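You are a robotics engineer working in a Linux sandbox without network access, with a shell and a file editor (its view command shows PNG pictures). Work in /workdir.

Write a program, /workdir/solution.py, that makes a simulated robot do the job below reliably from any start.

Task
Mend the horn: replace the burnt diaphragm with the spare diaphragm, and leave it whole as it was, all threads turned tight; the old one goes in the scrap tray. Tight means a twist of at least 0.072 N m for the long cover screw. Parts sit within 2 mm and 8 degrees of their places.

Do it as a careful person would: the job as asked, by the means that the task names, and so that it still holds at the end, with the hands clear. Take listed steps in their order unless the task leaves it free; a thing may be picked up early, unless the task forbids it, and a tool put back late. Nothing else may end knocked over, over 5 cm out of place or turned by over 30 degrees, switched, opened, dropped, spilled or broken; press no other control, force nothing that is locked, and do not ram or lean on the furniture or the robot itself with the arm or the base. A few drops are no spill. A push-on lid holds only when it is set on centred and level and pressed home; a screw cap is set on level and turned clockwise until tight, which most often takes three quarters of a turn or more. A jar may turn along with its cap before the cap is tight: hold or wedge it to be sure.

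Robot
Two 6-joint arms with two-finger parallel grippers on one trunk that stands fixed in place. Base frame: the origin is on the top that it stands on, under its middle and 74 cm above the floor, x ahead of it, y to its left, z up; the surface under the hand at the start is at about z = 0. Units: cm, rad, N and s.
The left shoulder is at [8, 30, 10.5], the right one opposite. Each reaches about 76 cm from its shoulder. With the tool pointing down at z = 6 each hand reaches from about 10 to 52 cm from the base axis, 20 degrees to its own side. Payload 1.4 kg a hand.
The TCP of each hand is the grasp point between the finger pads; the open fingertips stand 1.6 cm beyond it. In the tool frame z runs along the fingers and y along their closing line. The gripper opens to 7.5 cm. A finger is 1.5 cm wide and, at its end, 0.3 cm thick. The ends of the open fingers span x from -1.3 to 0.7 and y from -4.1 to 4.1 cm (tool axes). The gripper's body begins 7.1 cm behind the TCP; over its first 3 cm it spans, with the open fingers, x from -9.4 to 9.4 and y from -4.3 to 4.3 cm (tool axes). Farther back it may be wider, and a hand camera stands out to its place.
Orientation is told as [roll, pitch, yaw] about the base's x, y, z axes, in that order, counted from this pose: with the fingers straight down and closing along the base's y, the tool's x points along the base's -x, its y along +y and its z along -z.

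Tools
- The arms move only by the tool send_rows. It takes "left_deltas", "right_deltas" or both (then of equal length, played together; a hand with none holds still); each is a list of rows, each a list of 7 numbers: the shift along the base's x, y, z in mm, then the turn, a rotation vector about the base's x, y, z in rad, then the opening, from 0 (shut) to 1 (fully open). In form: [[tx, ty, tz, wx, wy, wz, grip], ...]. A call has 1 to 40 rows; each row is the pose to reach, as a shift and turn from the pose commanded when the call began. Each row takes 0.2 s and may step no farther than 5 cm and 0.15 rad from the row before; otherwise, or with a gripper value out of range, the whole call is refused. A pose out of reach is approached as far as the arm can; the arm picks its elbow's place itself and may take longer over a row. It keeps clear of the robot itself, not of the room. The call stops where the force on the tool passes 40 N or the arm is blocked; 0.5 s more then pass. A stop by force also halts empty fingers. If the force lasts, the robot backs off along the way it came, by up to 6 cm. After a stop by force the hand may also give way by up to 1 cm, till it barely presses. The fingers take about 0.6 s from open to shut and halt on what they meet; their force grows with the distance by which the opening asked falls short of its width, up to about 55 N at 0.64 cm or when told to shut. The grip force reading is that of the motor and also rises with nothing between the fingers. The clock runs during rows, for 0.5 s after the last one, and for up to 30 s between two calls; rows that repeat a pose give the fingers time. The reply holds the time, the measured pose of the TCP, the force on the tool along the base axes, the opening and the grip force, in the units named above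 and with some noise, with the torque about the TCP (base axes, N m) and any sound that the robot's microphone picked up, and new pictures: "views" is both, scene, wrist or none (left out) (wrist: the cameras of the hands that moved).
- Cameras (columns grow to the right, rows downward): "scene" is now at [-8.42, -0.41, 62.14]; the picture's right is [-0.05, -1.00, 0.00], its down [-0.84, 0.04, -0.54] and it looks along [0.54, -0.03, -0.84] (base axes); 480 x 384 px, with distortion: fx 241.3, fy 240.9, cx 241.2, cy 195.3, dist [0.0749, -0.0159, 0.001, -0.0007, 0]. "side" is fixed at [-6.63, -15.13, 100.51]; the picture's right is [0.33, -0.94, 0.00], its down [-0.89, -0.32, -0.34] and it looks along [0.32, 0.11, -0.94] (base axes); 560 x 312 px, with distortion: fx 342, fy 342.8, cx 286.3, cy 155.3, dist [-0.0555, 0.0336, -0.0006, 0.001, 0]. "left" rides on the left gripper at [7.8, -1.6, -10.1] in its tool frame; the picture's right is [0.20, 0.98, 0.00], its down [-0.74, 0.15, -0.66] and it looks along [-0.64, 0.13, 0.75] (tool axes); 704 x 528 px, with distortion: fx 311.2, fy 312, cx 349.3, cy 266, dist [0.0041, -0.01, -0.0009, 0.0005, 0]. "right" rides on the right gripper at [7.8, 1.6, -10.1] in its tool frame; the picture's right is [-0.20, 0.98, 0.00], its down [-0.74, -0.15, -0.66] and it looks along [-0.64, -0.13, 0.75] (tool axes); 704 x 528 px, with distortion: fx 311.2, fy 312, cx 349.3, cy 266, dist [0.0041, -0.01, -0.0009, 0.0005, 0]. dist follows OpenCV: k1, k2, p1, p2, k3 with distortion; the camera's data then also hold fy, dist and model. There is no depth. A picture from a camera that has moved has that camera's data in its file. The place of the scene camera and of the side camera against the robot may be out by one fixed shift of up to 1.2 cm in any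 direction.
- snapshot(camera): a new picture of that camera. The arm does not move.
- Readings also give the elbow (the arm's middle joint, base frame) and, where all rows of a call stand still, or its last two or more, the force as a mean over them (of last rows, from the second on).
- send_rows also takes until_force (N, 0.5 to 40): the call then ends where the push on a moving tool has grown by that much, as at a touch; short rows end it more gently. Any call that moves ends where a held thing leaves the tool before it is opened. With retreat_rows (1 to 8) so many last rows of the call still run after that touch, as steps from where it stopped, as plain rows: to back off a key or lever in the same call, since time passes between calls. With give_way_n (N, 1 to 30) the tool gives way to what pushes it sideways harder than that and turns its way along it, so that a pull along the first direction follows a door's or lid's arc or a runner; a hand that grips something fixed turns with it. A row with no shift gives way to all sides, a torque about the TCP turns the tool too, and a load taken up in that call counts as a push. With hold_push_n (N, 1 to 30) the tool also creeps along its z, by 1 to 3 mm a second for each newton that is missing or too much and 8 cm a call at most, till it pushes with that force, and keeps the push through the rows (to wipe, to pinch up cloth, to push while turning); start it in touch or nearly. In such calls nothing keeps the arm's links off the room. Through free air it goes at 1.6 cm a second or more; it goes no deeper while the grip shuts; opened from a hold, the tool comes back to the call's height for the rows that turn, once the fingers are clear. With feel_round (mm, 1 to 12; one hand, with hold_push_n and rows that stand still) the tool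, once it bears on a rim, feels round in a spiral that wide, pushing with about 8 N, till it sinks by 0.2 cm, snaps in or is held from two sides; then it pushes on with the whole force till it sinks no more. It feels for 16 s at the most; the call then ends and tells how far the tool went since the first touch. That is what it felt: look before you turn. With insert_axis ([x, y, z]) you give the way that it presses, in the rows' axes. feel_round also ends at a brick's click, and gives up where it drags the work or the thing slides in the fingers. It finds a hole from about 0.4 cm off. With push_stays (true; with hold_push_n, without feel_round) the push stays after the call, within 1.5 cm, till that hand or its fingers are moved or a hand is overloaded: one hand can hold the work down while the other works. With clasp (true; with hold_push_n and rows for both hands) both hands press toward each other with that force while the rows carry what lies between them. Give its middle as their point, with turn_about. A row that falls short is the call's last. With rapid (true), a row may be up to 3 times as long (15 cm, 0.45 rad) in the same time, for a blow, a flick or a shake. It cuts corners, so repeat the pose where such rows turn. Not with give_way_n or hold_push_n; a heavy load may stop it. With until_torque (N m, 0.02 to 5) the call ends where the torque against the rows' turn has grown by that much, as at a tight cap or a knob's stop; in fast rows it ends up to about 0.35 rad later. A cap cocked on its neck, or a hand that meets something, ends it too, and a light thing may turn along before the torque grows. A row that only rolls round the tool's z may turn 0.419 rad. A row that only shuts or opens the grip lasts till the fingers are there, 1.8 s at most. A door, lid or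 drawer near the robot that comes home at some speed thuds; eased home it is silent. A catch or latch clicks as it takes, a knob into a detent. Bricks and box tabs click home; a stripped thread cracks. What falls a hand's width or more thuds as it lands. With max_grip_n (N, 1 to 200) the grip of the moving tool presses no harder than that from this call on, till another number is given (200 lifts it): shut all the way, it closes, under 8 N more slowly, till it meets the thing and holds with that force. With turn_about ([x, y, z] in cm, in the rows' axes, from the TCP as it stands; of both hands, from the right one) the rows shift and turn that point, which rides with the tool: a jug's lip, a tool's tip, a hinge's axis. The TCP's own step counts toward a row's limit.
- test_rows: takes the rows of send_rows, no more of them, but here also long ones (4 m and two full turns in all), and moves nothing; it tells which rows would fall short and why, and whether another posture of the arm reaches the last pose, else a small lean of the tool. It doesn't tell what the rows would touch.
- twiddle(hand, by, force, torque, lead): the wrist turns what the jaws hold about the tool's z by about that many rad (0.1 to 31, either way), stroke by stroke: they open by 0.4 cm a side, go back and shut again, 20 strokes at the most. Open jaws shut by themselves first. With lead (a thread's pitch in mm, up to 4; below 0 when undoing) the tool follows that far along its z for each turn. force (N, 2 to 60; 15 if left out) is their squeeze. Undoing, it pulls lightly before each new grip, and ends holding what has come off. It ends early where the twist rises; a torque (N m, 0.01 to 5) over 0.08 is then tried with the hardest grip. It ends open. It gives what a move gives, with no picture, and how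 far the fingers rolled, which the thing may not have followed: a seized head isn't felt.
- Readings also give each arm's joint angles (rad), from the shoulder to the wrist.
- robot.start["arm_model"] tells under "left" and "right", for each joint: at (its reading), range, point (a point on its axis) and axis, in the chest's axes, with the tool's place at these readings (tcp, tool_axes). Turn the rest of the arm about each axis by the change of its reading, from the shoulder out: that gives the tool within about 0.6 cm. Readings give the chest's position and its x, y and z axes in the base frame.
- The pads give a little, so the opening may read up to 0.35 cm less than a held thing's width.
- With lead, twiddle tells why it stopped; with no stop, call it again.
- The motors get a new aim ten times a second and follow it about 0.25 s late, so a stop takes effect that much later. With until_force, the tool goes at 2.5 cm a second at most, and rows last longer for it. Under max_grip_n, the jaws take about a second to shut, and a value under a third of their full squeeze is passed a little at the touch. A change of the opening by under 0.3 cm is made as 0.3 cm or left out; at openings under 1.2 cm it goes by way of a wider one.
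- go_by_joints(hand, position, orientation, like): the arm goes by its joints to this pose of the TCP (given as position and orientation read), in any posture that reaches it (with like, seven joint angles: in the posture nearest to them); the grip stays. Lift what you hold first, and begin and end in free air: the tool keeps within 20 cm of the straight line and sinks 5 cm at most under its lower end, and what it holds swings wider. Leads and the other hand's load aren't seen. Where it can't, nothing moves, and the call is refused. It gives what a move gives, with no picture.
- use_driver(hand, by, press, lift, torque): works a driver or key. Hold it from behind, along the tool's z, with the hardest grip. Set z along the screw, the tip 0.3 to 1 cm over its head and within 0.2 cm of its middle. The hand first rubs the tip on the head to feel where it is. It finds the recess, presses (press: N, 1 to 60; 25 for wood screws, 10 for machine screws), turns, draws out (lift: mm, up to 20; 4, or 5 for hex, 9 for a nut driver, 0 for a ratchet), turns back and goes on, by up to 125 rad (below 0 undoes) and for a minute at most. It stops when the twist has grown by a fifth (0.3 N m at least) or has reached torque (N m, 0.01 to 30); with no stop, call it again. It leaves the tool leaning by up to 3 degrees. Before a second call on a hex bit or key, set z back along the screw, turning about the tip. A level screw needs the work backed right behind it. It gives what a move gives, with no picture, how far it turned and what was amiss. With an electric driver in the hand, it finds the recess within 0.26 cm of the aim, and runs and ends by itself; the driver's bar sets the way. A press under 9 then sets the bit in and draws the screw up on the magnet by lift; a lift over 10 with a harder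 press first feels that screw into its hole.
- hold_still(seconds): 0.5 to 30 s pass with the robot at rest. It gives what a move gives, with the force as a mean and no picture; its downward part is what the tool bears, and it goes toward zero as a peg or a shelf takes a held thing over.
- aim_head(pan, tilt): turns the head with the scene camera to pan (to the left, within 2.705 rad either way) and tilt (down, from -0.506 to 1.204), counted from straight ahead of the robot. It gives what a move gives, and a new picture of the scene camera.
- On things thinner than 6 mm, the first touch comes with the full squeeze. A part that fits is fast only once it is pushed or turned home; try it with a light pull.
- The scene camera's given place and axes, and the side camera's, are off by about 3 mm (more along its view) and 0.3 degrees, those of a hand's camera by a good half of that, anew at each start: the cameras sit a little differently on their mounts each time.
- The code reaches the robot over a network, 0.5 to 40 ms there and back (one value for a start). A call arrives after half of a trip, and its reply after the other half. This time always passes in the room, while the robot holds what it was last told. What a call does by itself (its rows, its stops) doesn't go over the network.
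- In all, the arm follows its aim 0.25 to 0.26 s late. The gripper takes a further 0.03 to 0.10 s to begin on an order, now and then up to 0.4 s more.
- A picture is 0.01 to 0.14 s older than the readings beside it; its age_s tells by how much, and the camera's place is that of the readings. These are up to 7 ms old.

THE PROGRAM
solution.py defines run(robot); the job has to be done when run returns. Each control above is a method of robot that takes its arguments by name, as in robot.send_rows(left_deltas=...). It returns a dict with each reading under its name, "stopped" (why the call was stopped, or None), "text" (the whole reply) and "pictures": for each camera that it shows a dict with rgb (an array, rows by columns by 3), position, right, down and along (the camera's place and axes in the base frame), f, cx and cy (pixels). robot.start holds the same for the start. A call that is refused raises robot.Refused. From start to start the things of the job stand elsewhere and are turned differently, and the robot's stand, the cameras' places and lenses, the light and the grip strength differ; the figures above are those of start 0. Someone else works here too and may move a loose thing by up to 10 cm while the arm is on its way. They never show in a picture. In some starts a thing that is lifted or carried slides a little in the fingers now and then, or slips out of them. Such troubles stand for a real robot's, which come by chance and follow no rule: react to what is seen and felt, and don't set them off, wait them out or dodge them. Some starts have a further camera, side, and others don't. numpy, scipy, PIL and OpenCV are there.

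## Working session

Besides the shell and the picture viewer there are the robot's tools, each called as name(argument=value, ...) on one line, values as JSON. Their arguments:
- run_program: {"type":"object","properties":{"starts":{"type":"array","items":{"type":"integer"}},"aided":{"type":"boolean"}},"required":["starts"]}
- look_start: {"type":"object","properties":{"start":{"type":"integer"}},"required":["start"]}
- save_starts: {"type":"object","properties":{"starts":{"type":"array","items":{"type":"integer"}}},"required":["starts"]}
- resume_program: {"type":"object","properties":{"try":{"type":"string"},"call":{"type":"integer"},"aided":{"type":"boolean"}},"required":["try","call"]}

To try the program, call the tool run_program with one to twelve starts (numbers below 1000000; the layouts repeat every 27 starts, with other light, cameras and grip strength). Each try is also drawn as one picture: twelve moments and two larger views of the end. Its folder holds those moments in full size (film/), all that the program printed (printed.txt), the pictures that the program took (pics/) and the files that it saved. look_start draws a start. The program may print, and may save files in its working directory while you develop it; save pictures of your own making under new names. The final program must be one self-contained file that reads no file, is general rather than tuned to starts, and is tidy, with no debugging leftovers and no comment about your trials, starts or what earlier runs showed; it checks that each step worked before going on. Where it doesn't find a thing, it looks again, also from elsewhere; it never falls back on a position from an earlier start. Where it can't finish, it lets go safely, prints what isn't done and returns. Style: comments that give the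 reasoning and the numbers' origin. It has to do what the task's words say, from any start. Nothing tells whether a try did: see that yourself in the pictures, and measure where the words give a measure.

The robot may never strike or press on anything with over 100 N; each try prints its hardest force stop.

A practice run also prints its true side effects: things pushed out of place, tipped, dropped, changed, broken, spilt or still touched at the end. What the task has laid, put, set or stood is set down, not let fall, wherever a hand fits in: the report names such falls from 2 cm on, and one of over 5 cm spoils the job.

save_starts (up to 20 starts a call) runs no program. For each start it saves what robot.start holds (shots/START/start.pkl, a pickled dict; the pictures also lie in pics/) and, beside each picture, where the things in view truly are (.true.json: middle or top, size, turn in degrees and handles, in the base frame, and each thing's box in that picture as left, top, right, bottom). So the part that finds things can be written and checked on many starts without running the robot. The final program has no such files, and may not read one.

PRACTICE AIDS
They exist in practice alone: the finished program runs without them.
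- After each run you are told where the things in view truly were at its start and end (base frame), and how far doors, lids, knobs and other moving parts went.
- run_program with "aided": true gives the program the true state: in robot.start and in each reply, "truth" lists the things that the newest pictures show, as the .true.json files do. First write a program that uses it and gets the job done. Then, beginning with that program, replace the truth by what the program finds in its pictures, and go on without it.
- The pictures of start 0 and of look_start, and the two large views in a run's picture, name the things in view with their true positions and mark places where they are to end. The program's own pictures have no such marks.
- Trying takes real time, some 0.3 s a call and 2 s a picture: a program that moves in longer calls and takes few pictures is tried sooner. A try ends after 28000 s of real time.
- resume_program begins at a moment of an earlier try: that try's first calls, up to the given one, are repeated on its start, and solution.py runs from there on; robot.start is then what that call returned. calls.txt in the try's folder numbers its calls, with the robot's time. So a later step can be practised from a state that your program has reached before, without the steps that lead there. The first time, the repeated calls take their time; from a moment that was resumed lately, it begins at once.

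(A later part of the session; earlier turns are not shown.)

run_program(starts=[206,201,85,101,58,113,114,115], aided=true)

```text
start 206: the program ran to its end; ended at 1084 s after 713 calls; force stops 0; side effects: hn drivers power is still touched; picture: runs/075_start206/film.png
truly, at the start (base frame, cm): spare diaphragm middle [37.7, -33.1, 0.8], turned 106.0 degrees; blue driver cover middle [33.2, -15.0, 9.8], turned -90.0 degrees; scrap top [33.8, 13.0, 0.4], turned -90.0 degrees; cross screwdriver middle [42.2, -44.4, 10.1], turned 18.0 degrees; way bar (green end pushed in: it drives in; red: o middle [34.1, -46.4, 10.8], slid to -0.5 (shut -0.5, open 0.5); speaker horn middle [32.8, -15.0, 4.2], turned -90.0 degrees; tool block middle [38.3, -45.7, 3.5], turned 18.0 degrees; electric cross screwdriver middle [34.3, -46.9, 15.9], turned 18.0 degrees; electric cross screwdriver shaft middle [34.3, -46.9, 5.5], turned to 0.1 degrees (shut 0.0, open 360.0); pink packing pad middle [23.3, -33.0, 0.4], turned -90.0 degrees; scrap tray middle [33.8, 13.0, 1.5], turned -90.0 degrees; leaflet middle [62.2, -20.2, 13.3], turned -89.0 degrees; spirit bottle middle [18.3, -43.0, 4.1], turned -91.0 degrees; screw block middle [21.8, 1.0, 1.3], turned -90.0 degrees
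truly, at the end (base frame, cm): spare diaphragm middle [32.8, -15.0, 8.6], turned -90.0 degrees; blue driver cover middle [33.1, -15.0, 9.8], turned -90.0 degrees; long cover screw middle [36.9, -15.0, 9.0], turned 47.0 degrees; long cover screw middle [30.2, -12.2, 9.8], turned -55.0 degrees; burnt diaphragm middle [33.9, 12.9, 1.2], turned -62.0 degrees; scrap top [33.9, 12.9, 0.4], turned -90.0 degrees; electric cross screwdriver middle [30.6, -11.6, 27.5], turned 36.0 degrees; way bar (green end pushed in: it drives in; red: o middle [31.1, -11.9, 22.4], slid to 0.5 (shut -0.5, open 0.5); electric cross screwdriver shaft middle [30.9, -11.4, 17.1], turned to 9825.1 degrees (shut 0.0, open 360.0); screw block middle [21.8, 1.0, 1.3], turned -90.0 degrees; scrap tray middle [33.9, 12.9, 1.5], turned -90.0 degrees; speaker horn middle [32.8, -15.0, 4.2], turned -90.0 degrees; leaflet middle [62.2, -20.2, 13.3], turned -89.0 degrees; pink packing pad middle [23.3, -33.0, 0.4], turned -90.0 degrees; cross screwdriver middle [42.2, -44.4, 10.1], turned 18.0 degrees; spirit bottle middle [18.3, -43.0, 4.1], turned -91.0 degrees
truly, parts that move: way bar (green end pushed in: it drives in; red: o slides from -5 (shut) to 5 (open) mm: -5 at the start, -5 to 5 on the way, 5 at the end; electric cross screwdriver shaft turns from 0 (shut) to 360 (open) degrees: 0.1 at the start, 0.1 to 13735.6 on the way, 9825.1 at the end
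[end] -1.7
   !! STOPPED 198 send_rows stopped in row 4 (left hand): the held thing left the tool; the commanded pose is now the measured one
the cover slipped out of the left hand; looking for it
   !! STOPPED 411 send_rows stopped in row 4 (left hand): the held thing left the tool; the commanded pose is now the measured one
the cover slipped out of the left hand; looking for it
FAILED tighten the cover screws GiveUp('screw 2 is missing or could not be turned')
['main_', '<lambda>', 'drive_all', 'drive']
X 2 M 0 pick False 1 seat False 0 sink 14 run_driver 5 hunt 2

start 201: the program ran to its end; ended at 982 s after 646 calls; force stops 0; side effects: hn drivers power is still touched; picture: runs/075_start201/film.png
truly, at the start (base frame, cm): spare diaphragm middle [15.5, 0.4, 0.8], turned 167.0 degrees; blue driver cover middle [33.2, 5.0, 9.8], turned -90.0 degrees; scrap top [33.8, 33.0, 0.4], turned -90.0 degrees; way bar (green end pushed in: it drives in; red: o middle [37.8, -27.3, 10.8], slid to -0.5 (shut -0.5, open 0.5); scrap tray middle [33.8, 33.0, 1.5], turned -90.0 degrees; electric cross screwdriver middle [37.8, -27.7, 15.9], turned -16.0 degrees; tool block middle [41.6, -29.2, 3.5], turned -19.0 degrees; cross screwdriver middle [45.7, -30.6, 10.1], turned -19.0 degrees; spirit bottle middle [18.3, -23.0, 4.1], turned -91.0 degrees; screw block middle [21.8, 21.0, 1.3], turned -90.0 degrees; speaker horn middle [32.8, 5.0, 4.2], turned -90.0 degrees; pink packing pad middle [23.3, -13.0, 0.4], turned -90.0 degrees; leaflet middle [56.9, 3.8, 13.3], turned -105.0 degrees
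truly, at the end (base frame, cm): spare diaphragm middle [32.8, 5.0, 8.6], turned -89.0 degrees; blue driver cover middle [33.3, 5.0, 9.8], turned -89.0 degrees; long cover screw middle [30.7, 8.5, 9.4], turned 124.0 degrees; long cover screw middle [30.7, 1.4, 9.0], turned -107.0 degrees; burnt diaphragm middle [33.6, 33.0, 1.2], turned -32.0 degrees; scrap top [33.8, 33.0, 0.4], turned -90.0 degrees; electric cross screwdriver middle [36.5, 5.0, 27.6], turned 50.0 degrees; way bar (green end pushed in: it drives in; red: o middle [37.0, 4.7, 22.5], slid to 0.5 (shut -0.5, open 0.5); electric cross screwdriver shaft middle [36.7, 5.0, 17.2], turned to 12972.8 degrees (shut 0.0, open 360.0); speaker horn middle [32.8, 5.0, 4.2], turned -90.0 degrees; screw block middle [21.8, 21.0, 1.3], turned -90.0 degrees; leaflet middle [56.9, 3.8, 13.3], turned -105.0 degrees; pink packing pad middle [23.3, -13.0, 0.4], turned -90.0 degrees; scrap tray middle [33.8, 33.0, 1.5], turned -90.0 degrees; spirit bottle middle [18.3, -23.0, 4.1], turned -91.0 degrees; cross screwdriver middle [45.7, -30.6, 10.1], turned -19.0 degrees
truly, parts that move: way bar (green end pushed in: it drives in; red: o slides from -5 (shut) to 5 (open) mm: -5 at the start, -5 to 5 on the way, 5 at the end; electric cross screwdriver shaft turns from 0 (shut) to 360 (open) degrees: 0.1 at the start, 0.1 to 14915 on the way, 12972.8 at the end
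[end] 0.8
   !! STOPPED 33 send_rows stopped in row 16 (left hand): the held thing left the tool; the commanded pose is now the measured one
the spare diaphragm slipped out of the left hand; looking for it
[turn] driver [ 0. -0. -0. -1.  0.  4.] ERR [-13.9  -4.3  -0.1] mm tilt [-0.4  0. ]
FAILED tighten the cover screws GiveUp('screw 1 is missing or could not be turned')
['main_', '<lambda>', 'drive_all', 'drive']
X 0 M 0 pick False 0 seat False 0 sink 13 run_driver 4 hunt 0

start 85: the program ran to its end; ended at 895 s after 563 calls; force stops 0; side effects: none; picture: runs/075_start85/film.png
truly, at the start (base frame, cm): spare diaphragm middle [14.6, -21.0, 0.8], turned 101.0 degrees; blue driver cover middle [28.2, -15.0, 9.8], turned -90.0 degrees; long cover screw middle [31.9, -15.0, 9.0], turned -90.0 degrees; scrap top [28.8, 13.0, 0.4], turned -90.0 degrees; leaflet middle [51.2, -16.9, 13.3], turned -97.0 degrees; speaker horn middle [27.8, -15.0, 4.2], turned -90.0 degrees; scrap tray middle [28.8, 13.0, 1.5], turned -90.0 degrees; cross screwdriver middle [42.1, -45.2, 10.1], turned -4.0 degrees; electric cross screwdriver middle [33.9, -44.6, 15.9], turned -4.0 degrees; tool block middle [38.0, -44.9, 3.5], turned -4.0 degrees; pink packing pad middle [18.3, -33.0, 0.4], turned -90.0 degrees; spirit bottle middle [13.3, -43.0, 4.1], turned -91.0 degrees; screw block middle [16.8, 1.0, 1.3], turned -90.0 degrees
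truly, at the end (base frame, cm): spare diaphragm middle [27.6, -15.1, 8.6], turned -92.0 degrees; blue driver cover middle [28.1, -15.1, 9.8], turned -91.0 degrees; long cover screw middle [31.7, -15.2, 9.0], turned 157.0 degrees; long cover screw middle [25.6, -11.5, 9.0], turned 178.0 degrees; long cover screw middle [25.4, -18.6, 9.0], turned -48.0 degrees; burnt diaphragm middle [28.4, 13.7, 1.2], turned -66.0 degrees; scrap top [28.8, 13.0, 0.4], turned -90.0 degrees; electric cross screwdriver middle [34.0, -44.6, 15.9], turned -3.0 degrees; way bar (green end pushed in: it drives in; red: o middle [33.9, -45.1, 10.9], slid to 0.5 (shut -0.5, open 0.5); pink packing pad middle [18.3, -33.0, 0.4], turned -90.0 degrees; electric cross screwdriver shaft middle [33.8, -44.6, 5.5], turned to 9304.7 degrees (shut 0.0, open 360.0); speaker horn middle [27.6, -15.1, 4.2], turned -91.0 degrees; cross screwdriver middle [42.1, -45.2, 10.1], turned -4.0 degrees; spirit bottle middle [13.3, -43.0, 4.1], turned -91.0 degrees; tool block middle [38.0, -44.9, 3.5], turned -4.0 degrees; scrap tray middle [28.8, 13.0, 1.5], turned -90.0 degrees
truly, parts that move: way bar (green end pushed in: it drives in; red: o slides from -5 (shut) to 5 (open) mm: -5 at the start, -5 to 5 on the way, 5 at the end; electric cross screwdriver shaft turns from 0 (shut) to 360 (open) degrees: 0.1 at the start, 0.1 to 15163.4 on the way, 9304.7 at the end
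[end] 0.2
=== DONE call 563 t 895.3 real 1020
X 3 M 0 pick False 0 seat False 0 sink 7 run_driver 6 hunt 0

start 101: the program ran to its end; ended at 829 s after 530 calls; force stops 0; side effects: none; picture: runs/075_start101/film.png
truly, at the start (base frame, cm): spare diaphragm middle [28.4, -26.1, 1.6], turned -121.0 degrees; blue driver cover middle [28.2, -10.0, 9.8], turned -90.0 degrees; scrap top [28.8, 18.0, 0.4], turned -90.0 degrees; way bar (green end pushed in: it drives in; red: o middle [32.8, -41.6, 10.8], slid to -0.5 (shut -0.5, open 0.5); electric cross screwdriver middle [32.6, -42.0, 15.9], turned -29.0 degrees; pink packing pad middle [29.7, -28.4, 0.4], turned -117.0 degrees; electric cross screwdriver shaft middle [32.5, -42.0, 5.5], turned to 0.1 degrees (shut 0.0, open 360.0); cross screwdriver middle [39.8, -46.2, 10.1], turned -29.0 degrees; tool block middle [36.2, -44.1, 3.5], turned -29.0 degrees; scrap tray middle [28.8, 18.0, 1.5], turned -90.0 degrees; speaker horn middle [27.8, -10.0, 4.2], turned -90.0 degrees; leaflet middle [52.2, -7.2, 13.3], turned -81.0 degrees; spirit bottle middle [13.3, -38.0, 4.1], turned -91.0 degrees; screw block middle [16.8, 6.0, 1.3], turned -90.0 degrees
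truly, at the end (base frame, cm): spare diaphragm middle [27.6, -10.1, 8.6], turned -91.0 degrees; blue driver cover middle [28.1, -10.1, 9.8], turned -91.0 degrees; long cover screw middle [31.7, -10.2, 9.0], turned 5.0 degrees; long cover screw middle [25.6, -6.5, 9.0], turned 33.0 degrees; burnt diaphragm middle [29.3, 17.8, 1.2], turned -58.0 degrees; scrap top [28.9, 17.9, 0.4], turned -90.0 degrees; electric cross screwdriver middle [32.6, -42.4, 15.9], turned -29.0 degrees; way bar (green end pushed in: it drives in; red: o middle [32.3, -42.7, 10.8], slid to 0.5 (shut -0.5, open 0.5); electric cross screwdriver shaft middle [32.5, -42.1, 5.5], turned to 9334.3 degrees (shut 0.0, open 360.0); spirit bottle middle [13.3, -38.0, 4.1], turned -91.0 degrees; pink packing pad middle [29.7, -28.4, 0.4], turned -117.0 degrees; cross screwdriver middle [39.8, -46.2, 10.1], turned -29.0 degrees; scrap tray middle [28.9, 17.9, 1.5], turned -90.0 degrees; tool block middle [36.2, -44.1, 3.5], turned -29.0 degrees; speaker horn middle [27.6, -10.1, 4.2], turned -91.0 degrees; screw block middle [16.8, 6.0, 1.3], turned -90.0 degrees
truly, parts that move: way bar (green end pushed in: it drives in; red: o slides from -5 (shut) to 5 (open) mm: -5 at the start, -5 to 5 on the way, 5 at the end; electric cross screwdriver shaft turns from 0 (shut) to 360 (open) degrees: 0.1 at the start, 0.1 to 15218.4 on the way, 9334.3 at the end
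[end] 0.4
=== DONE call 530 t 828.7 real 963
X 0 M 1 pick False 0 seat False 0 sink 7 run_driver 6 hunt 0

start 58: the program ran to its end; ended at 1114 s after 695 calls; force stops 0; side effects: none; picture: runs/075_start58/film.png
truly, at the start (base frame, cm): spare diaphragm middle [14.6, -21.0, 0.8], turned 101.0 degrees; blue driver cover middle [28.2, -15.0, 9.8], turned -90.0 degrees; long cover screw middle [31.9, -15.0, 9.0], turned -90.0 degrees; scrap top [28.8, 13.0, 0.4], turned -90.0 degrees; leaflet middle [51.2, -16.9, 13.3], turned -97.0 degrees; speaker horn middle [27.8, -15.0, 4.2], turned -90.0 degrees; scrap tray middle [28.8, 13.0, 1.5], turned -90.0 degrees; cross screwdriver middle [42.1, -45.2, 10.1], turned -4.0 degrees; electric cross screwdriver middle [33.9, -44.6, 15.9], turned -4.0 degrees; tool block middle [38.0, -44.9, 3.5], turned -4.0 degrees; pink packing pad middle [18.3, -33.0, 0.4], turned -90.0 degrees; spirit bottle middle [13.3, -43.0, 4.1], turned -91.0 degrees; screw block middle [16.8, 1.0, 1.3], turned -90.0 degrees
truly, at the end (base frame, cm): spare diaphragm middle [27.6, -15.1, 8.6], turned -90.0 degrees; blue driver cover middle [28.0, -15.2, 9.8], turned -92.0 degrees; long cover screw middle [31.7, -15.2, 9.0], turned 8.0 degrees; long cover screw middle [25.6, -11.5, 9.0], turned 124.0 degrees; long cover screw middle [25.5, -18.6, 9.0], turned 0.0 degrees; burnt diaphragm middle [28.9, 12.8, 1.2], turned -65.0 degrees; scrap top [28.9, 13.0, 0.4], turned -90.0 degrees; electric cross screwdriver middle [33.7, -44.9, 15.9], turned -4.0 degrees; way bar (green end pushed in: it drives in; red: o middle [33.7, -45.3, 10.8], slid to 0.5 (shut -0.5, open 0.5); pink packing pad middle [18.3,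 -33.0, 0.4], turned -90.0 degrees; speaker horn middle [27.6, -15.1, 4.2], turned -91.0 degrees; electric cross screwdriver shaft middle [33.7, -44.7, 5.5], turned to 5970.0 degrees (shut 0.0, open 360.0); cross screwdriver middle [42.1, -45.2, 10.1], turned -4.0 degrees; spirit bottle middle [13.3, -43.0, 4.1], turned -91.0 degrees; tool block middle [38.0, -44.9, 3.5], turned -4.0 degrees; scrap tray middle [28.9, 13.0, 1.5], turned -90.0 degrees
truly, parts that move: way bar (green end pushed in: it drives in; red: o slides from -5 (shut) to 5 (open) mm: -5 at the start, -5 to 5 on the way, 5 at the end; electric cross screwdriver shaft turns from 0 (shut) to 360 (open) degrees: 0.1 at the start, 0.1 to 15661.4 on the way, 5970 at the end
[end] -0.8
   !! STOPPED 188 send_rows stopped in row 3 (left hand): the held thing left the tool; the commanded pose is now the measured one
the cover slipped out of the left hand; looking for it
=== DONE call 695 t 1113.6 real 1241
X 4 M 3 pick False 0 seat False 1 sink 6 run_driver 6 hunt 2

start 113: the program ran to its end; ended at 804 s after 514 calls; force stops 0; side effects: none; picture: runs/075_start113/film.png
truly, at the start (base frame, cm): spare diaphragm middle [40.4, -26.7, 0.8], turned 146.0 degrees; blue driver cover middle [38.2, -10.0, 9.8], turned -90.0 degrees; scrap top [38.8, 18.0, 0.4], turned -90.0 degrees; cross screwdriver middle [41.0, -39.4, 10.1], turned 13.0 degrees; way bar (green end pushed in: it drives in; red: o middle [32.8, -40.7, 10.8], slid to -0.5 (shut -0.5, open 0.5); tool block middle [37.0, -40.3, 3.5], turned 13.0 degrees; electric cross screwdriver middle [32.9, -41.1, 15.9], turned 13.0 degrees; electric cross screwdriver shaft middle [32.9, -41.2, 5.5], turned to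 0.1 degrees (shut 0.0, open 360.0); scrap tray middle [38.8, 18.0, 1.5], turned -90.0 degrees; pink packing pad middle [28.3, -28.0, 0.4], turned -90.0 degrees; spirit bottle middle [23.3, -38.0, 4.1], turned -91.0 degrees; speaker horn middle [37.8, -10.0, 4.2], turned -90.0 degrees; leaflet middle [63.5, -15.4, 13.3], turned -95.0 degrees; screw block middle [26.8, 6.0, 1.3], turned -90.0 degrees
truly, at the end (base frame, cm): spare diaphragm middle [37.8, -10.1, 8.6], turned -88.0 degrees; blue driver cover middle [38.2, -10.0, 9.8], turned -89.0 degrees; long cover screw middle [41.8, -10.0, 9.0], turned -53.0 degrees; long cover screw middle [35.7, -6.5, 9.0], turned -29.0 degrees; long cover screw middle [35.7, -13.6, 9.0], turned -63.0 degrees; burnt diaphragm middle [38.9, 18.3, 1.2], turned -58.0 degrees; scrap top [38.8, 18.0, 0.4], turned -90.0 degrees; electric cross screwdriver middle [33.1, -41.5, 15.9], turned 15.0 degrees; way bar (green end pushed in: it drives in; red: o middle [33.1, -41.9, 10.8], slid to 0.5 (shut -0.5, open 0.5); cross screwdriver middle [41.0, -39.4, 10.1], turned 13.0 degrees; spirit bottle middle [23.6, -37.8, 4.1], turned -77.0 degrees; electric cross screwdriver shaft middle [32.9, -41.3, 5.5], turned to 8387.0 degrees (shut 0.0, open 360.0); pink packing pad middle [28.3, -28.0, 0.4], turned -90.0 degrees; tool block middle [37.0, -40.3, 3.5], turned 13.0 degrees; scrap tray middle [38.8, 18.0, 1.5], turned -90.0 degrees; speaker horn middle [37.7, -10.0, 4.2], turned -90.0 degrees
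truly, parts that move: way bar (green end pushed in: it drives in; red: o slides from -5 (shut) to 5 (open) mm: -5 at the start, -5 to 5 on the way, 5 at the end; electric cross screwdriver shaft turns from 0 (shut) to 360 (open) degrees: 0.1 at the start, 0.1 to 14252.7 on the way, 8387 at the end
[end] -0.4
=== DONE call 514 t 804.1 real 927
X 0 M 0 pick False 0 seat False 0 sink 6 run_driver 6 hunt 0

start 114: the program ran to its end; ended at 818 s after 522 calls; force stops 0; side effects: none; picture: runs/075_start114/film.png
truly, at the start (base frame, cm): spare diaphragm middle [25.5, -8.3, 0.8], turned 79.0 degrees; blue driver cover middle [38.2, -10.0, 9.8], turned -90.0 degrees; long cover screw middle [41.9, -10.0, 9.0], turned -90.0 degrees; long cover screw middle [35.8, -13.6, 9.0], turned -90.0 degrees; scrap top [38.8, 18.0, 0.4], turned -90.0 degrees; speaker horn middle [37.8, -10.0, 4.2], turned -90.0 degrees; way bar (green end pushed in: it drives in; red: o middle [42.6, -36.1, 10.8], slid to -0.5 (shut -0.5, open 0.5); scrap tray middle [38.8, 18.0, 1.5], turned -90.0 degrees; electric cross screwdriver middle [42.8, -36.5, 15.9], turned 26.0 degrees; cross screwdriver middle [50.3, -33.0, 10.1], turned 26.0 degrees; electric cross screwdriver shaft middle [42.8, -36.6, 5.5], turned to 0.1 degrees (shut 0.0, open 360.0); pink packing pad middle [28.3, -28.0, 0.4], turned -90.0 degrees; tool block middle [46.6, -34.8, 3.5], turned 26.0 degrees; spirit bottle middle [23.3, -38.0, 4.1], turned -91.0 degrees; screw block middle [26.8, 6.0, 1.3], turned -90.0 degrees; leaflet middle [66.8, -1.6, 13.3], turned -91.0 degrees
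truly, at the end (base frame, cm): spare diaphragm middle [37.7, -10.0, 8.6], turned -90.0 degrees; blue driver cover middle [38.1, -10.0, 9.8], turned -90.0 degrees; long cover screw middle [41.8, -10.1, 9.0], turned 19.0 degrees; long cover screw middle [35.7, -6.5, 9.0], turned -50.0 degrees; long cover screw middle [35.7, -13.6, 9.0], turned -98.0 degrees; burnt diaphragm middle [38.6, 18.4, 1.2], turned -58.0 degrees; scrap top [38.8, 18.0, 0.4], turned -90.0 degrees; electric cross screwdriver middle [43.1, -36.8, 15.9], turned 27.0 degrees; spirit bottle middle [23.3, -38.0, 4.1], turned -91.0 degrees; way bar (green end pushed in: it drives in; red: o middle [43.2, -37.2, 10.8], slid to 0.5 (shut -0.5, open 0.5); pink packing pad middle [28.3, -28.0, 0.4], turned -90.0 degrees; electric cross screwdriver shaft middle [42.8, -36.7, 5.5], turned to 8365.3 degrees (shut 0.0, open 360.0); cross screwdriver middle [50.3, -33.0, 10.1], turned 26.0 degrees; scrap tray middle [38.8, 18.0, 1.5], turned -90.0 degrees; tool block middle [46.6, -34.8, 3.5], turned 26.0 degrees; speaker horn middle [37.7, -10.0, 4.2], turned -90.0 degrees
truly, parts that move: way bar (green end pushed in: it drives in; red: o slides from -5 (shut) to 5 (open) mm: -5 at the start, -5 to 5 on the way, 5 at the end; electric cross screwdriver shaft turns from 0 (shut) to 360 (open) degrees: 0.1 at the start, 0.1 to 14225 on the way, 8365.3 at the end
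[end] -1.3
=== DONE call 522 t 818.2 real 951
X 0 M 0 pick False 0 seat False 0 sink 7 run_driver 6 hunt 0

start 115: the program ran to its end; ended at 734 s after 460 calls; force stops 0; side effects: none; picture: runs/075_start115/film.png
truly, at the start (base frame, cm): spare diaphragm middle [21.9, -14.8, 1.3], turned -164.0 degrees; blue driver cover middle [38.2, -10.0, 9.8], turned -90.0 degrees; scrap top [38.8, 18.0, 0.4], turned -90.0 degrees; electric cross screwdriver middle [44.3, -40.4, 15.9], turned 1.0 degrees; electric cross screwdriver shaft middle [44.2, -40.5, 5.5], turned to 0.1 degrees (shut 0.0, open 360.0); scrap tray middle [38.8, 18.0, 1.5], turned -90.0 degrees; tool block middle [48.5, -40.5, 3.5], turned 1.0 degrees; cross screwdriver middle [52.6, -40.4, 10.1], turned 1.0 degrees; spirit bottle middle [23.3, -38.0, 4.1], turned -91.0 degrees; speaker horn middle [37.8, -10.0, 4.2], turned -90.0 degrees; pink packing pad middle [19.3, -20.4, 0.4], turned -83.0 degrees; leaflet middle [62.8, -12.4, 13.3], turned -99.0 degrees; screw block middle [26.8, 6.0, 1.3], turned -90.0 degrees
truly, at the end (base frame, cm): spare diaphragm middle [37.7, -10.0, 8.6], turned -91.0 degrees; blue driver cover middle [38.1, -10.1, 9.8], turned -92.0 degrees; long cover screw middle [41.7, -10.1, 9.0], turned -57.0 degrees; long cover screw middle [35.7, -6.5, 9.0], turned -111.0 degrees; long cover screw middle [35.5, -13.6, 9.0], turned -165.0 degrees; burnt diaphragm middle [39.4, 18.0, 1.2], turned -58.0 degrees; scrap top [38.9, 18.0, 0.4], turned -90.0 degrees; spirit bottle middle [23.3, -38.0, 4.1], turned -91.0 degrees; electric cross screwdriver middle [44.5, -40.6, 15.9], turned 2.0 degrees; way bar (green end pushed in: it drives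 in; red: o middle [44.4, -41.1, 10.8], slid to 0.5 (shut -0.5, open 0.5); pink packing pad middle [19.4, -20.5, 0.4], turned -83.0 degrees; electric cross screwdriver shaft middle [44.2, -40.6, 5.5], turned to 8573.2 degrees (shut 0.0, open 360.0); scrap tray middle [38.9, 18.0, 1.5], turned -90.0 degrees; speaker horn middle [37.6, -10.1, 4.2], turned -91.0 degrees; cross screwdriver middle [52.6, -40.4, 10.1], turned 1.0 degrees; tool block middle [48.4, -40.5, 3.5], turned 1.0 degrees
truly, parts that move: electric cross screwdriver shaft turns from 0 (shut) to 360 (open) degrees: 0.1 at the start, 0.1 to 14461.7 on the way, 8573.2 at the end; way bar (green end pushed in: it drives in; red: o slides from -5 (shut) to 5 (open) mm: -5 at the start, -5 to 5 on the way, 5 at the end
[end] 0.2
=== DONE call 460 t 733.6 real 873
X 0 M 1 pick False 0 seat False 0 sink 6 run_driver 6 hunt 0
```

```bash
cd /workdir; ls; wc -l src/*.py; ls runs | tail -20; cat src/f_parts.py
```

```text
dev
pics
rings
runs
shots
solution.py
solution_072.py
src
src_bak1
src_bak2
src_bak3
src_bak4
src_bak5
src_bak6
src_bak7
src_old
src_pin
start0
v
    88 src/a_head.py
   505 src/b_vision.py
   454 src/c_arm.py
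    65 src/d_models.py
   309 src/e_bench.py
   367 src/f_parts.py
   397 src/g_job.py
    17 src/h_run.py
  2202 total
072_start202
072_start203
072_start204
072_start205
072_start206
072_start207
072_start208
072_start209
072_start210
072_start220
073_start206
074_start101
075_start101
075_start113
075_start114
075_start115
075_start201
075_start206
075_start58
075_start85


# ---------------------------------------------------------------- handling the horn's parts

# seat: height of its underside in the horn. grip: height of the pinch on it; the fingers end 0.85 cm
# lower, just above what lies beneath. hover: height over the seat at which it touches nothing yet.
# The weights (N) are reckoned from how far the wrist gives under each.
Part = collections.namedtuple('Part', 'seat grip width opening squeeze hover weight')
DIAPHRAGM = Part(PLATE, 1.37, 5.4, 7.5, 15, .7, .1)
PARTS = {'cover': Part(PLATE, 3.45, 3.9, 5.4, 20, 1.05, .9), 'ring': Part(9., 1.1, 5.4, 7.5, 15, .5, .3),
         'burnt diaphragm': DIAPHRAGM, 'spare diaphragm': DIAPHRAGM}

# A way to hold a part: the arm, and the pose of its hand in the part's axes.
Grip = collections.namedtuple('Grip', 'arm pose')


class Fitter(Bench):
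    """Moves parts between the horn and the table."""

    def __init__(self, robot):
        super().__init__(robot)
        self.failed = []    # (arm, pose of its hand) of each grip that went wrong
        self.blocked = []   # the spots where a part could not be lowered to the table
        self.knocked = False    # whether something has fallen since the parts in the horn were looked at

    def seat_of(self, part):
        return self.horn.pose @ shift(z=PARTS[part.name].seat)

    def cramped(self, place):
        """Whether a place is so near an arm's foot that the robot's guard may refuse a grip there."""
        return min(arm.range_of(place) for arm in self.arms) < 21

    def opening(self, part, place):
        return PARTS[part.name].width + 1 if self.cramped(place) else PARTS[part.name].opening

    def space(self, part, grip, place):
        """The room round the open hand at a part in that place, and on its way down; -1 if it is out of reach."""
        arm, pose = grip.arm, place @ grip.pose
        if abs(wrap(heading_of(pose) - arm.bearing(pose[:3, 3]))) > 1.8:
            return -1
        low = arm.reach(pose)
        high = None if low is None else arm.solve(shift(z=5) @ pose, low)
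        if high is None:
            return -1
        hand = hand_spheres(arm.mirror, self.opening(part, place), False)
        return self.room(arm, np.linspace(low, high, 3), hand, [part, *self.making_way(arm)]).min()

    def grips(self, part, options, place, needed=.7):
        """The grips (arm, heading, tilt) of options for which there is room with the part in that place.

        The roomiest come first, but those like one that has failed come last.
        """
        def failures(grip):
            return sum(arm is grip.arm and np.linalg.norm(gap(place @ grip.pose, pose) * np.repeat([1, 10], 3)) < 3
                       for arm, pose in self.failed)

        grips = [Grip(arm, hand_pose(PARTS[part.name].grip * UP, heading, tilt) @ shift(*-PINCH))
                 for arm, heading, tilt in options]
        rated = [(min(self.space(part, grip, place), 2), grip) for grip in grips]
        rated.sort(key=lambda pair: 5 * failures(pair[1]) - pair[0])
        return [grip for space, grip in rated if space > needed]

    def permitted(self, part, grips):
        """Those of the grips that the robot's guard allows where the part lies."""
        if not self.cramped(part.pose):
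            return grips
        for arm in self.arms:
            self.stand_back(arm)
            if not arm.held:
                arm.grip(self.opening(part, part.pose))
        return [grip for grip in grips if grip.arm.permits(part.pose @ grip.pose)]

    def horn_heading(self):
        """The left hand's heading at the horn: straight from its arm, but well off the diaphragm's tabs."""
        return np.clip(self.left.bearing(self.horn.pose[:3, 3]) - yaw_of(self.horn.pose), -1.3, -.9)

    def horn_grips(self, part, place, needed=.7):
        """The left hand's grips on a part in that place that also serve at the horn."""
        # Leaning more reaches farther, but brings the hand's camera within 1.5 cm of the table.
        lean = np.interp(self.left.range_of(self.horn.pose), (52, 57), (.6, .76))
        options = [(self.left, self.horn_heading() + swing, lean) for swing in (0, -.1, .1, -.2, .2)]
        return [grip for grip in self.grips(part, options, place, needed)
                if self.left.reach(shift(z=5) @ self.seat_of(part) @ grip.pose) is not None]

    def any_grips(self, part, arms):
        """The grips by which a part can be lifted from where it lies."""
        if part.holder is self.horn:
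            return self.horn_grips(part, part.pose)
        # Closing within 40 degrees of the line of a diaphragm's tabs would meet the tabs.
        headings = [a for a in np.radians(range(0, 360, 15)) if part not in self.diaphragms or abs(np.sin(a)) > .64]
        options = []
        for arm, tilt in itertools.product(arms, (.3, .1, .6, .75, -.2, -.4)):
            ahead = arm.bearing(part.pose[:3, 3]) - yaw_of(part.pose)
            options += [(arm, heading, tilt) for heading in sorted(headings, key=lambda a: abs(wrap(a - ahead)))]
        return self.permitted(part, self.grips(part, options, part.pose))

    def spots(self, part):
        """Free places on the table in easy reach of the left hand, the roomier and nearer first."""
        foot = self.left.points[0] * [1, 1, 0]
        spots = np.array([foot + radius * np.array([np.cos(a), np.sin(a), 0])
                          for radius in range(26, 47, 4) for a in np.arange(-1.5, .9, .1)])
        gaps = [self.left_end - spots[:, 1], *(solid.distance(spots) for solid in FIXTURES + self.blocked)]
        for thing in self.known(part):
            gaps += [solid.distance(apply(inv(thing.pose), spots)) for solid in thing.solids]
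            if thing is self.tray or thing.name in PARTS and thing.holder is None:
                # The hand's camera needs the 14 cm before each thing that the hand has yet to visit.
                toward = (foot - thing.pose[:3, 3]) / np.linalg.norm(foot - thing.pose[:3, 3])
                gaps.append(cdist(spots, thing.pose[:3, 3] + np.outer([6, 10, 14], toward)).min(1) - 2.5)
        free = np.min(gaps, 0) - abs(part.corners[:, :2]).max()
        cost = .1 * np.linalg.norm(spots - part.pose[:3, 3], axis=1) - np.minimum(free, 4)
        usable = (free > 1.5) & (spots[:, 0] < self.back - 6)
        return [spots[k] for k in np.argsort(cost) if usable[k] and not self.cramped(upright(spots[k]))]

    def waiting_place(self, part, grips):
        """One of the grips, and a place for a part from which the left hand can later put it into the horn.

        If no single move turns it far enough, this gives one that turns it part of the way.
        """
        spots = self.spots(part)[:40]
        for needed, turns in ((1.9, (0, .35, -.35, .7, -.7)), (1.1, (0, .35, -.35, .7, -.7, 1.4, -1.4, 2.1, -2.1))):
            for turn, spot in itertools.product(turns, spots):
                place = upright(spot, self.left.bearing(spot) - self.horn_heading() + turn)
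                if abs(turn) > 1 or self.horn_grips(part, place, needed):
                    for grip in grips:
                        if self.space(part, grip, place) > needed:
                            return grip, place
        raise GiveUp(f'there is no room to move the {part.name}')

    def approach(self, part, grip):
        """Bring the open fingers round a part, looking on the way; False if that doesn't come off."""
        arm = grip.arm
        self.stand_back(arm.other)
        self.travel(arm, arm.above(part.pose @ grip.pose, 5))
        arm.grip(self.opening(part, part.pose))
        for rise in (2, .2, None):
            if part not in self.see(arm, *self.sights(part)):
                return False
            if rise is not None:
                arm.go(arm.above(part.pose @ grip.pose, rise), pace=.8)
        arm.settle(part.pose @ grip.pose, (.15, .15, .1), .025)
        return np.linalg.norm(gap(arm.pose, part.pose @ grip.pose)[:3]) < .5

    def sights(self, part):
        return [self.horn, part] if part.holder is self.horn else [part]

    def pick(self, part, grip):
        """Take a part and lift it clear; False if it wasn't where expected or wasn't caught."""
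        arm, size, holder, opening = grip.arm, PARTS[part.name], part.holder, self.opening(part, part.pose)
        if self.approach(part, grip):
            arm.grip(0, max_grip_n=size.squeeze)
            if abs(arm.width - size.width) < .35:
                self.take(arm, part)
                arm.forces['weight'] = (part.local[:3, 3], size.weight * UP)
                if part is not self.cover or holder is None or self.cover_comes_free():
                    arm.dip(3)
                    self.check_load(arm, *[holder] * bool(holder))
                    return True
                arm.dip(size.seat - part.pose[2, 3])
                part.hand_to(holder)
                arm.let_go(opening)
                arm.dip(3)
                raise HeldDown('a screw holds the cover down')
            arm.grip(opening)
        self.failed.append((arm, part.pose @ grip.pose))
        arm.dip(3)
        arm.grip(7.5)
        return False

    def cover_comes_free(self):
        """Lift the cover a little. If a screw holds, it stays down, tilts, or drags the light horn along."""
        before = self.horn.pose
        if self.left.dip(1.6) > .7 or not self.check_load(self.left, self.horn):
            return False
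        lift = gap(self.seat_of(self.cover), self.cover.pose)
        return lift[2] > .8 and np.linalg.norm(lift[3:5]) < .15 and np.linalg.norm(gap(before, self.horn.pose)[:3]) < .5

    def take(self, arm, thing):
        """The fingers have closed on a thing, which moves it a little."""
        arm.held, arm.held_width = thing, arm.width
        thing.hand_to(arm)
        thing.loosen([.1, .1, .05, .02, .02, .03])

    def check_load(self, arm, *others):
        """Look how the held part sits in the fingers now; gives those of the others that were seen."""
        view, part = self.picture(arm), arm.held
        part.loosen(SLIDE, in_fingers=True)
        self.fit(view, arm, part)
        return [thing for thing in others if self.fit(view, arm, thing)]

    def set_down(self, arm, place):
        """Stand the held part on the table or in the tray; False, and still held, if it doesn't come down."""
        part = arm.held
        self.travel(arm, arm.above(place @ inv(part.local), 4.5))
        self.check_load(arm)
        arm.go(arm.above(place @ inv(part.local), 1.2))
        # Aiming 2.5 mm too low makes sure of the touch and presses with a newton or two.
        if arm.dip(place[2, 3] - part.pose[2, 3] - .25) > 1:
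            self.blocked.append(Drum('table', 2, (0, 1), place[:2, 3]))
            arm.dip(3.5)
            return False
        part.put(upright([*part.pose[:2, 3], place[2, 3]], yaw_of(part.pose)), FLAT + [.4, .4, 0, 0, 0, .03])
        arm.let_go(self.opening(part, place), gently=True)
        arm.dip(3.5)
        self.see(arm, part)
        arm.grip(7.5)
        return True

    def sits(self, part):
        """Whether a part is within 1.6 mm of its seat, level to 2 degrees and turned by less than 5.

        The task allows 2 mm and 8 degrees; the rest is left for the camera's error.
        """
        miss = gap(self.seat_of(part), part.pose)
        turn = 0 if part is self.ring else abs(miss[5])
        return np.linalg.norm(miss[:3]) < .16 and np.linalg.norm(miss[3:5]) < .035 and turn < .09

    def hover(self, part, rise):
        """The left hand's pose that has a part that far over its seat: the cover level, the others ready to dip."""
        seated = self.seat_of(part) @ inv(part.local)
        if part is self.cover:
            return shift(z=rise) @ seated
        # As the wrist gives, a dip ends about 0.8 mm farther out than it is aimed.
        short = rot(heading_of(seated) * UP) @ [-.08, 0, 0]
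        return self.left.above(shift(*short) @ seated, rise, part.local[:3, 3])

    def line_up(self, part):
        """Bring the held part just over its seat; False if the horn is lost from sight on the way."""
        arm, low = self.left, PARTS[part.name].hover
        self.travel(arm, self.hover(part, 5))
        # On the way down the hand overshoots by 3 mm, and by as much again with its first correction.
        for rise in (2.8, low + (.65 if part is self.cover else .3), None):
            if not self.check_load(arm, self.horn):
                return False
            if rise is not None:
                arm.go(self.hover(part, rise), pace=.8)
        # The cover's screws find their holes from 3 mm off; the other parts stay where they are put.
        near = .1 if part is self.cover else .06
        for _ in range(4):
            arm.settle(self.hover(part, low), (near, near, 2 * near), .012, part.local[:3, 3])
            if len(self.see(arm, self.horn, part)) < 2:
                return False
            miss = np.linalg.norm((part.pose - self.hover(part, low) @ part.local)[:2, 3])
            if miss < 1.5 * near:
                break
        return miss < 2.5 * near

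    def seat(self, part):
        """Set the held part into the horn and let go; True if it then sits in its place."""
        arm, size = self.left, PARTS[part.name]
        for _ in range(3):
            if self.line_up(part):
                break
            arm.dip(size.seat + 5 - part.pose[2, 3])
            self.inspect(self.horn, arm)
        else:
            raise GiveUp(f'the {part.name} could not be lined up with the horn')
        # The cover's screws hang 5 mm out of it. If it is held while they enter their threads, they are
        # wrenched aside and jam. So it is let go with their tips just over the holes, and they guide it home.
        if part is not self.cover:
            arm.dip(size.seat - part.pose[2, 3] - .05, part.local[:3, 3])
        part.put(upright(size.seat * UP, yaw_of(inv(self.horn.pose) @ part.pose)), np.repeat([.15, .03], 3), self.horn)
        arm.let_go(size.opening, gently=part is not self.cover)
        arm.dip(3)
        seen = self.see(arm, self.horn, part)
        arm.grip(7.5)
        return len(seen) == 2 and self.sits(part)

    def nearest_arms(self, part):
        return sorted((arm for arm in self.arms if not arm.held), key=lambda arm: arm.range_of(part.pose))

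    def persist(self, part, attempt):
        """Repeat an attempt at a part till it works, finding the part anew each time."""
        for _ in range(9):
            if part.holder is None:
                self.inspect(part, *self.nearest_arms(part))
            try:
                if attempt(part):
                    return
            except Dropped as trouble:
                print(f'{trouble}; looking for it')
                self.recover(part)
            if part.holder is self.horn and not self.in_horn(part):
                self.recover(part)
        raise GiveUp(f'the {part.name} could not be moved')

    def recover(self, part):
        """A part has fallen: it is looked for under the hand, all over the table, and in the horn."""
        holder, part.last_seen, fell = part.holder, part.pose, inv(self.horn.pose) @ part.pose
        part.put(upright([*part.pose[:2, 3], 0], yaw_of(part.pose)), ASLANT + [2, 2, 0, 0, 0, .3])
        self.knocked = True
        if holder in self.arms:
            holder.let_go(7.5)
            holder.dip(3)
        try:
            self.inspect(part, *self.nearest_arms(part))
        except GiveUp:
            lead = part.pose
            if not self.find_in_horn(part, fell):
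                part.put(lead, ASLANT + [2, 2, 0, 0, 0, .3])
                raise

    def find_in_horn(self, part, fell):
        """Whether a part that fell from that pose over the horn is seen in its seat or near it."""
        for share in (0, .5, 1):
            place = upright([*share * fell[:2, 3].clip(-4, 4), PARTS[part.name].seat], yaw_of(fell))
            part.put(place, ASLANT + [.7, .7, 0, 0, 0, .2], self.horn)
            if self.in_horn(part):
                return True
        return False

    def in_horn(self, part):
        """Look at the horn; True if a part is seen about where it is thought to lie in it."""
        self.inspect(self.horn, self.left)
        # The ring's outline also fits the diaphragm, but then comes out far lower than its seat.
        return bool(self.see(self.left, part)) and part.local[2, 3] > PARTS[part.name].seat - .25

    def park_part(self, part):
        """Move a part to where it can wait for the left hand."""
        grip, place = self.waiting_place(part, self.any_grips(part, self.nearest_arms(part)))
        if not self.pick(part, grip):
            return False
        while not self.set_down(grip.arm, place):
            place = self.waiting_place(part, [grip])[1]
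        return True

    def make_ready(self, part):
        """True if the left hand can take a part the right way round for the horn; else it is moved."""
        if not self.cramped(part.pose) and self.horn_grips(part, part.pose, 1):
            return True
        self.park_part(part)
        return False

    def in_tray(self, part):
        return abs(gap(self.tray.pose, part.pose)[:2]).max() < 4.5

    def scrap(self, part):
        """Lay a part in the middle of the scrap tray."""
        self.inspect(self.tray, self.left)
        grips = self.any_grips(part, [self.left])
        if not grips:
            # It may have slipped into the tray and lie too near a wall for the fingers.
            return self.in_tray(part)
        if not self.pick(part, grips[0]):
            return False
        for _ in range(3):
            self.inspect(self.tray, self.left)
            floor = apply(self.tray.pose, .4 * UP)
            places = [upright(floor, self.left.bearing(floor) - heading_of(grips[0].pose) + turn)
                      for turn in (0, .3, -.3, .6, -.6)]
            if self.set_down(self.left, max(places, key=lambda place: min(self.space(part, grips[0], place), 1.3))):
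                return self.in_tray(part)
        raise GiveUp(f'the {part.name} does not come down into the tray')

    def install(self, part):
        """Put a part into the horn."""
        beneath = {self.ring: self.spare, self.cover: self.ring}.get(part)
        if part.holder is None and beneath and self.knocked:
            self.knocked = False
            if not self.in_horn(beneath):
                self.recover(beneath)
            if not self.sits(beneath):
                self.persist(beneath, self.install)
            return False
        if part.holder is None and not self.make_ready(part):
            return False
        grips = self.horn_grips(part, part.pose)
        return bool(grips) and self.pick(part, grips[0]) and self.seat(part)
```

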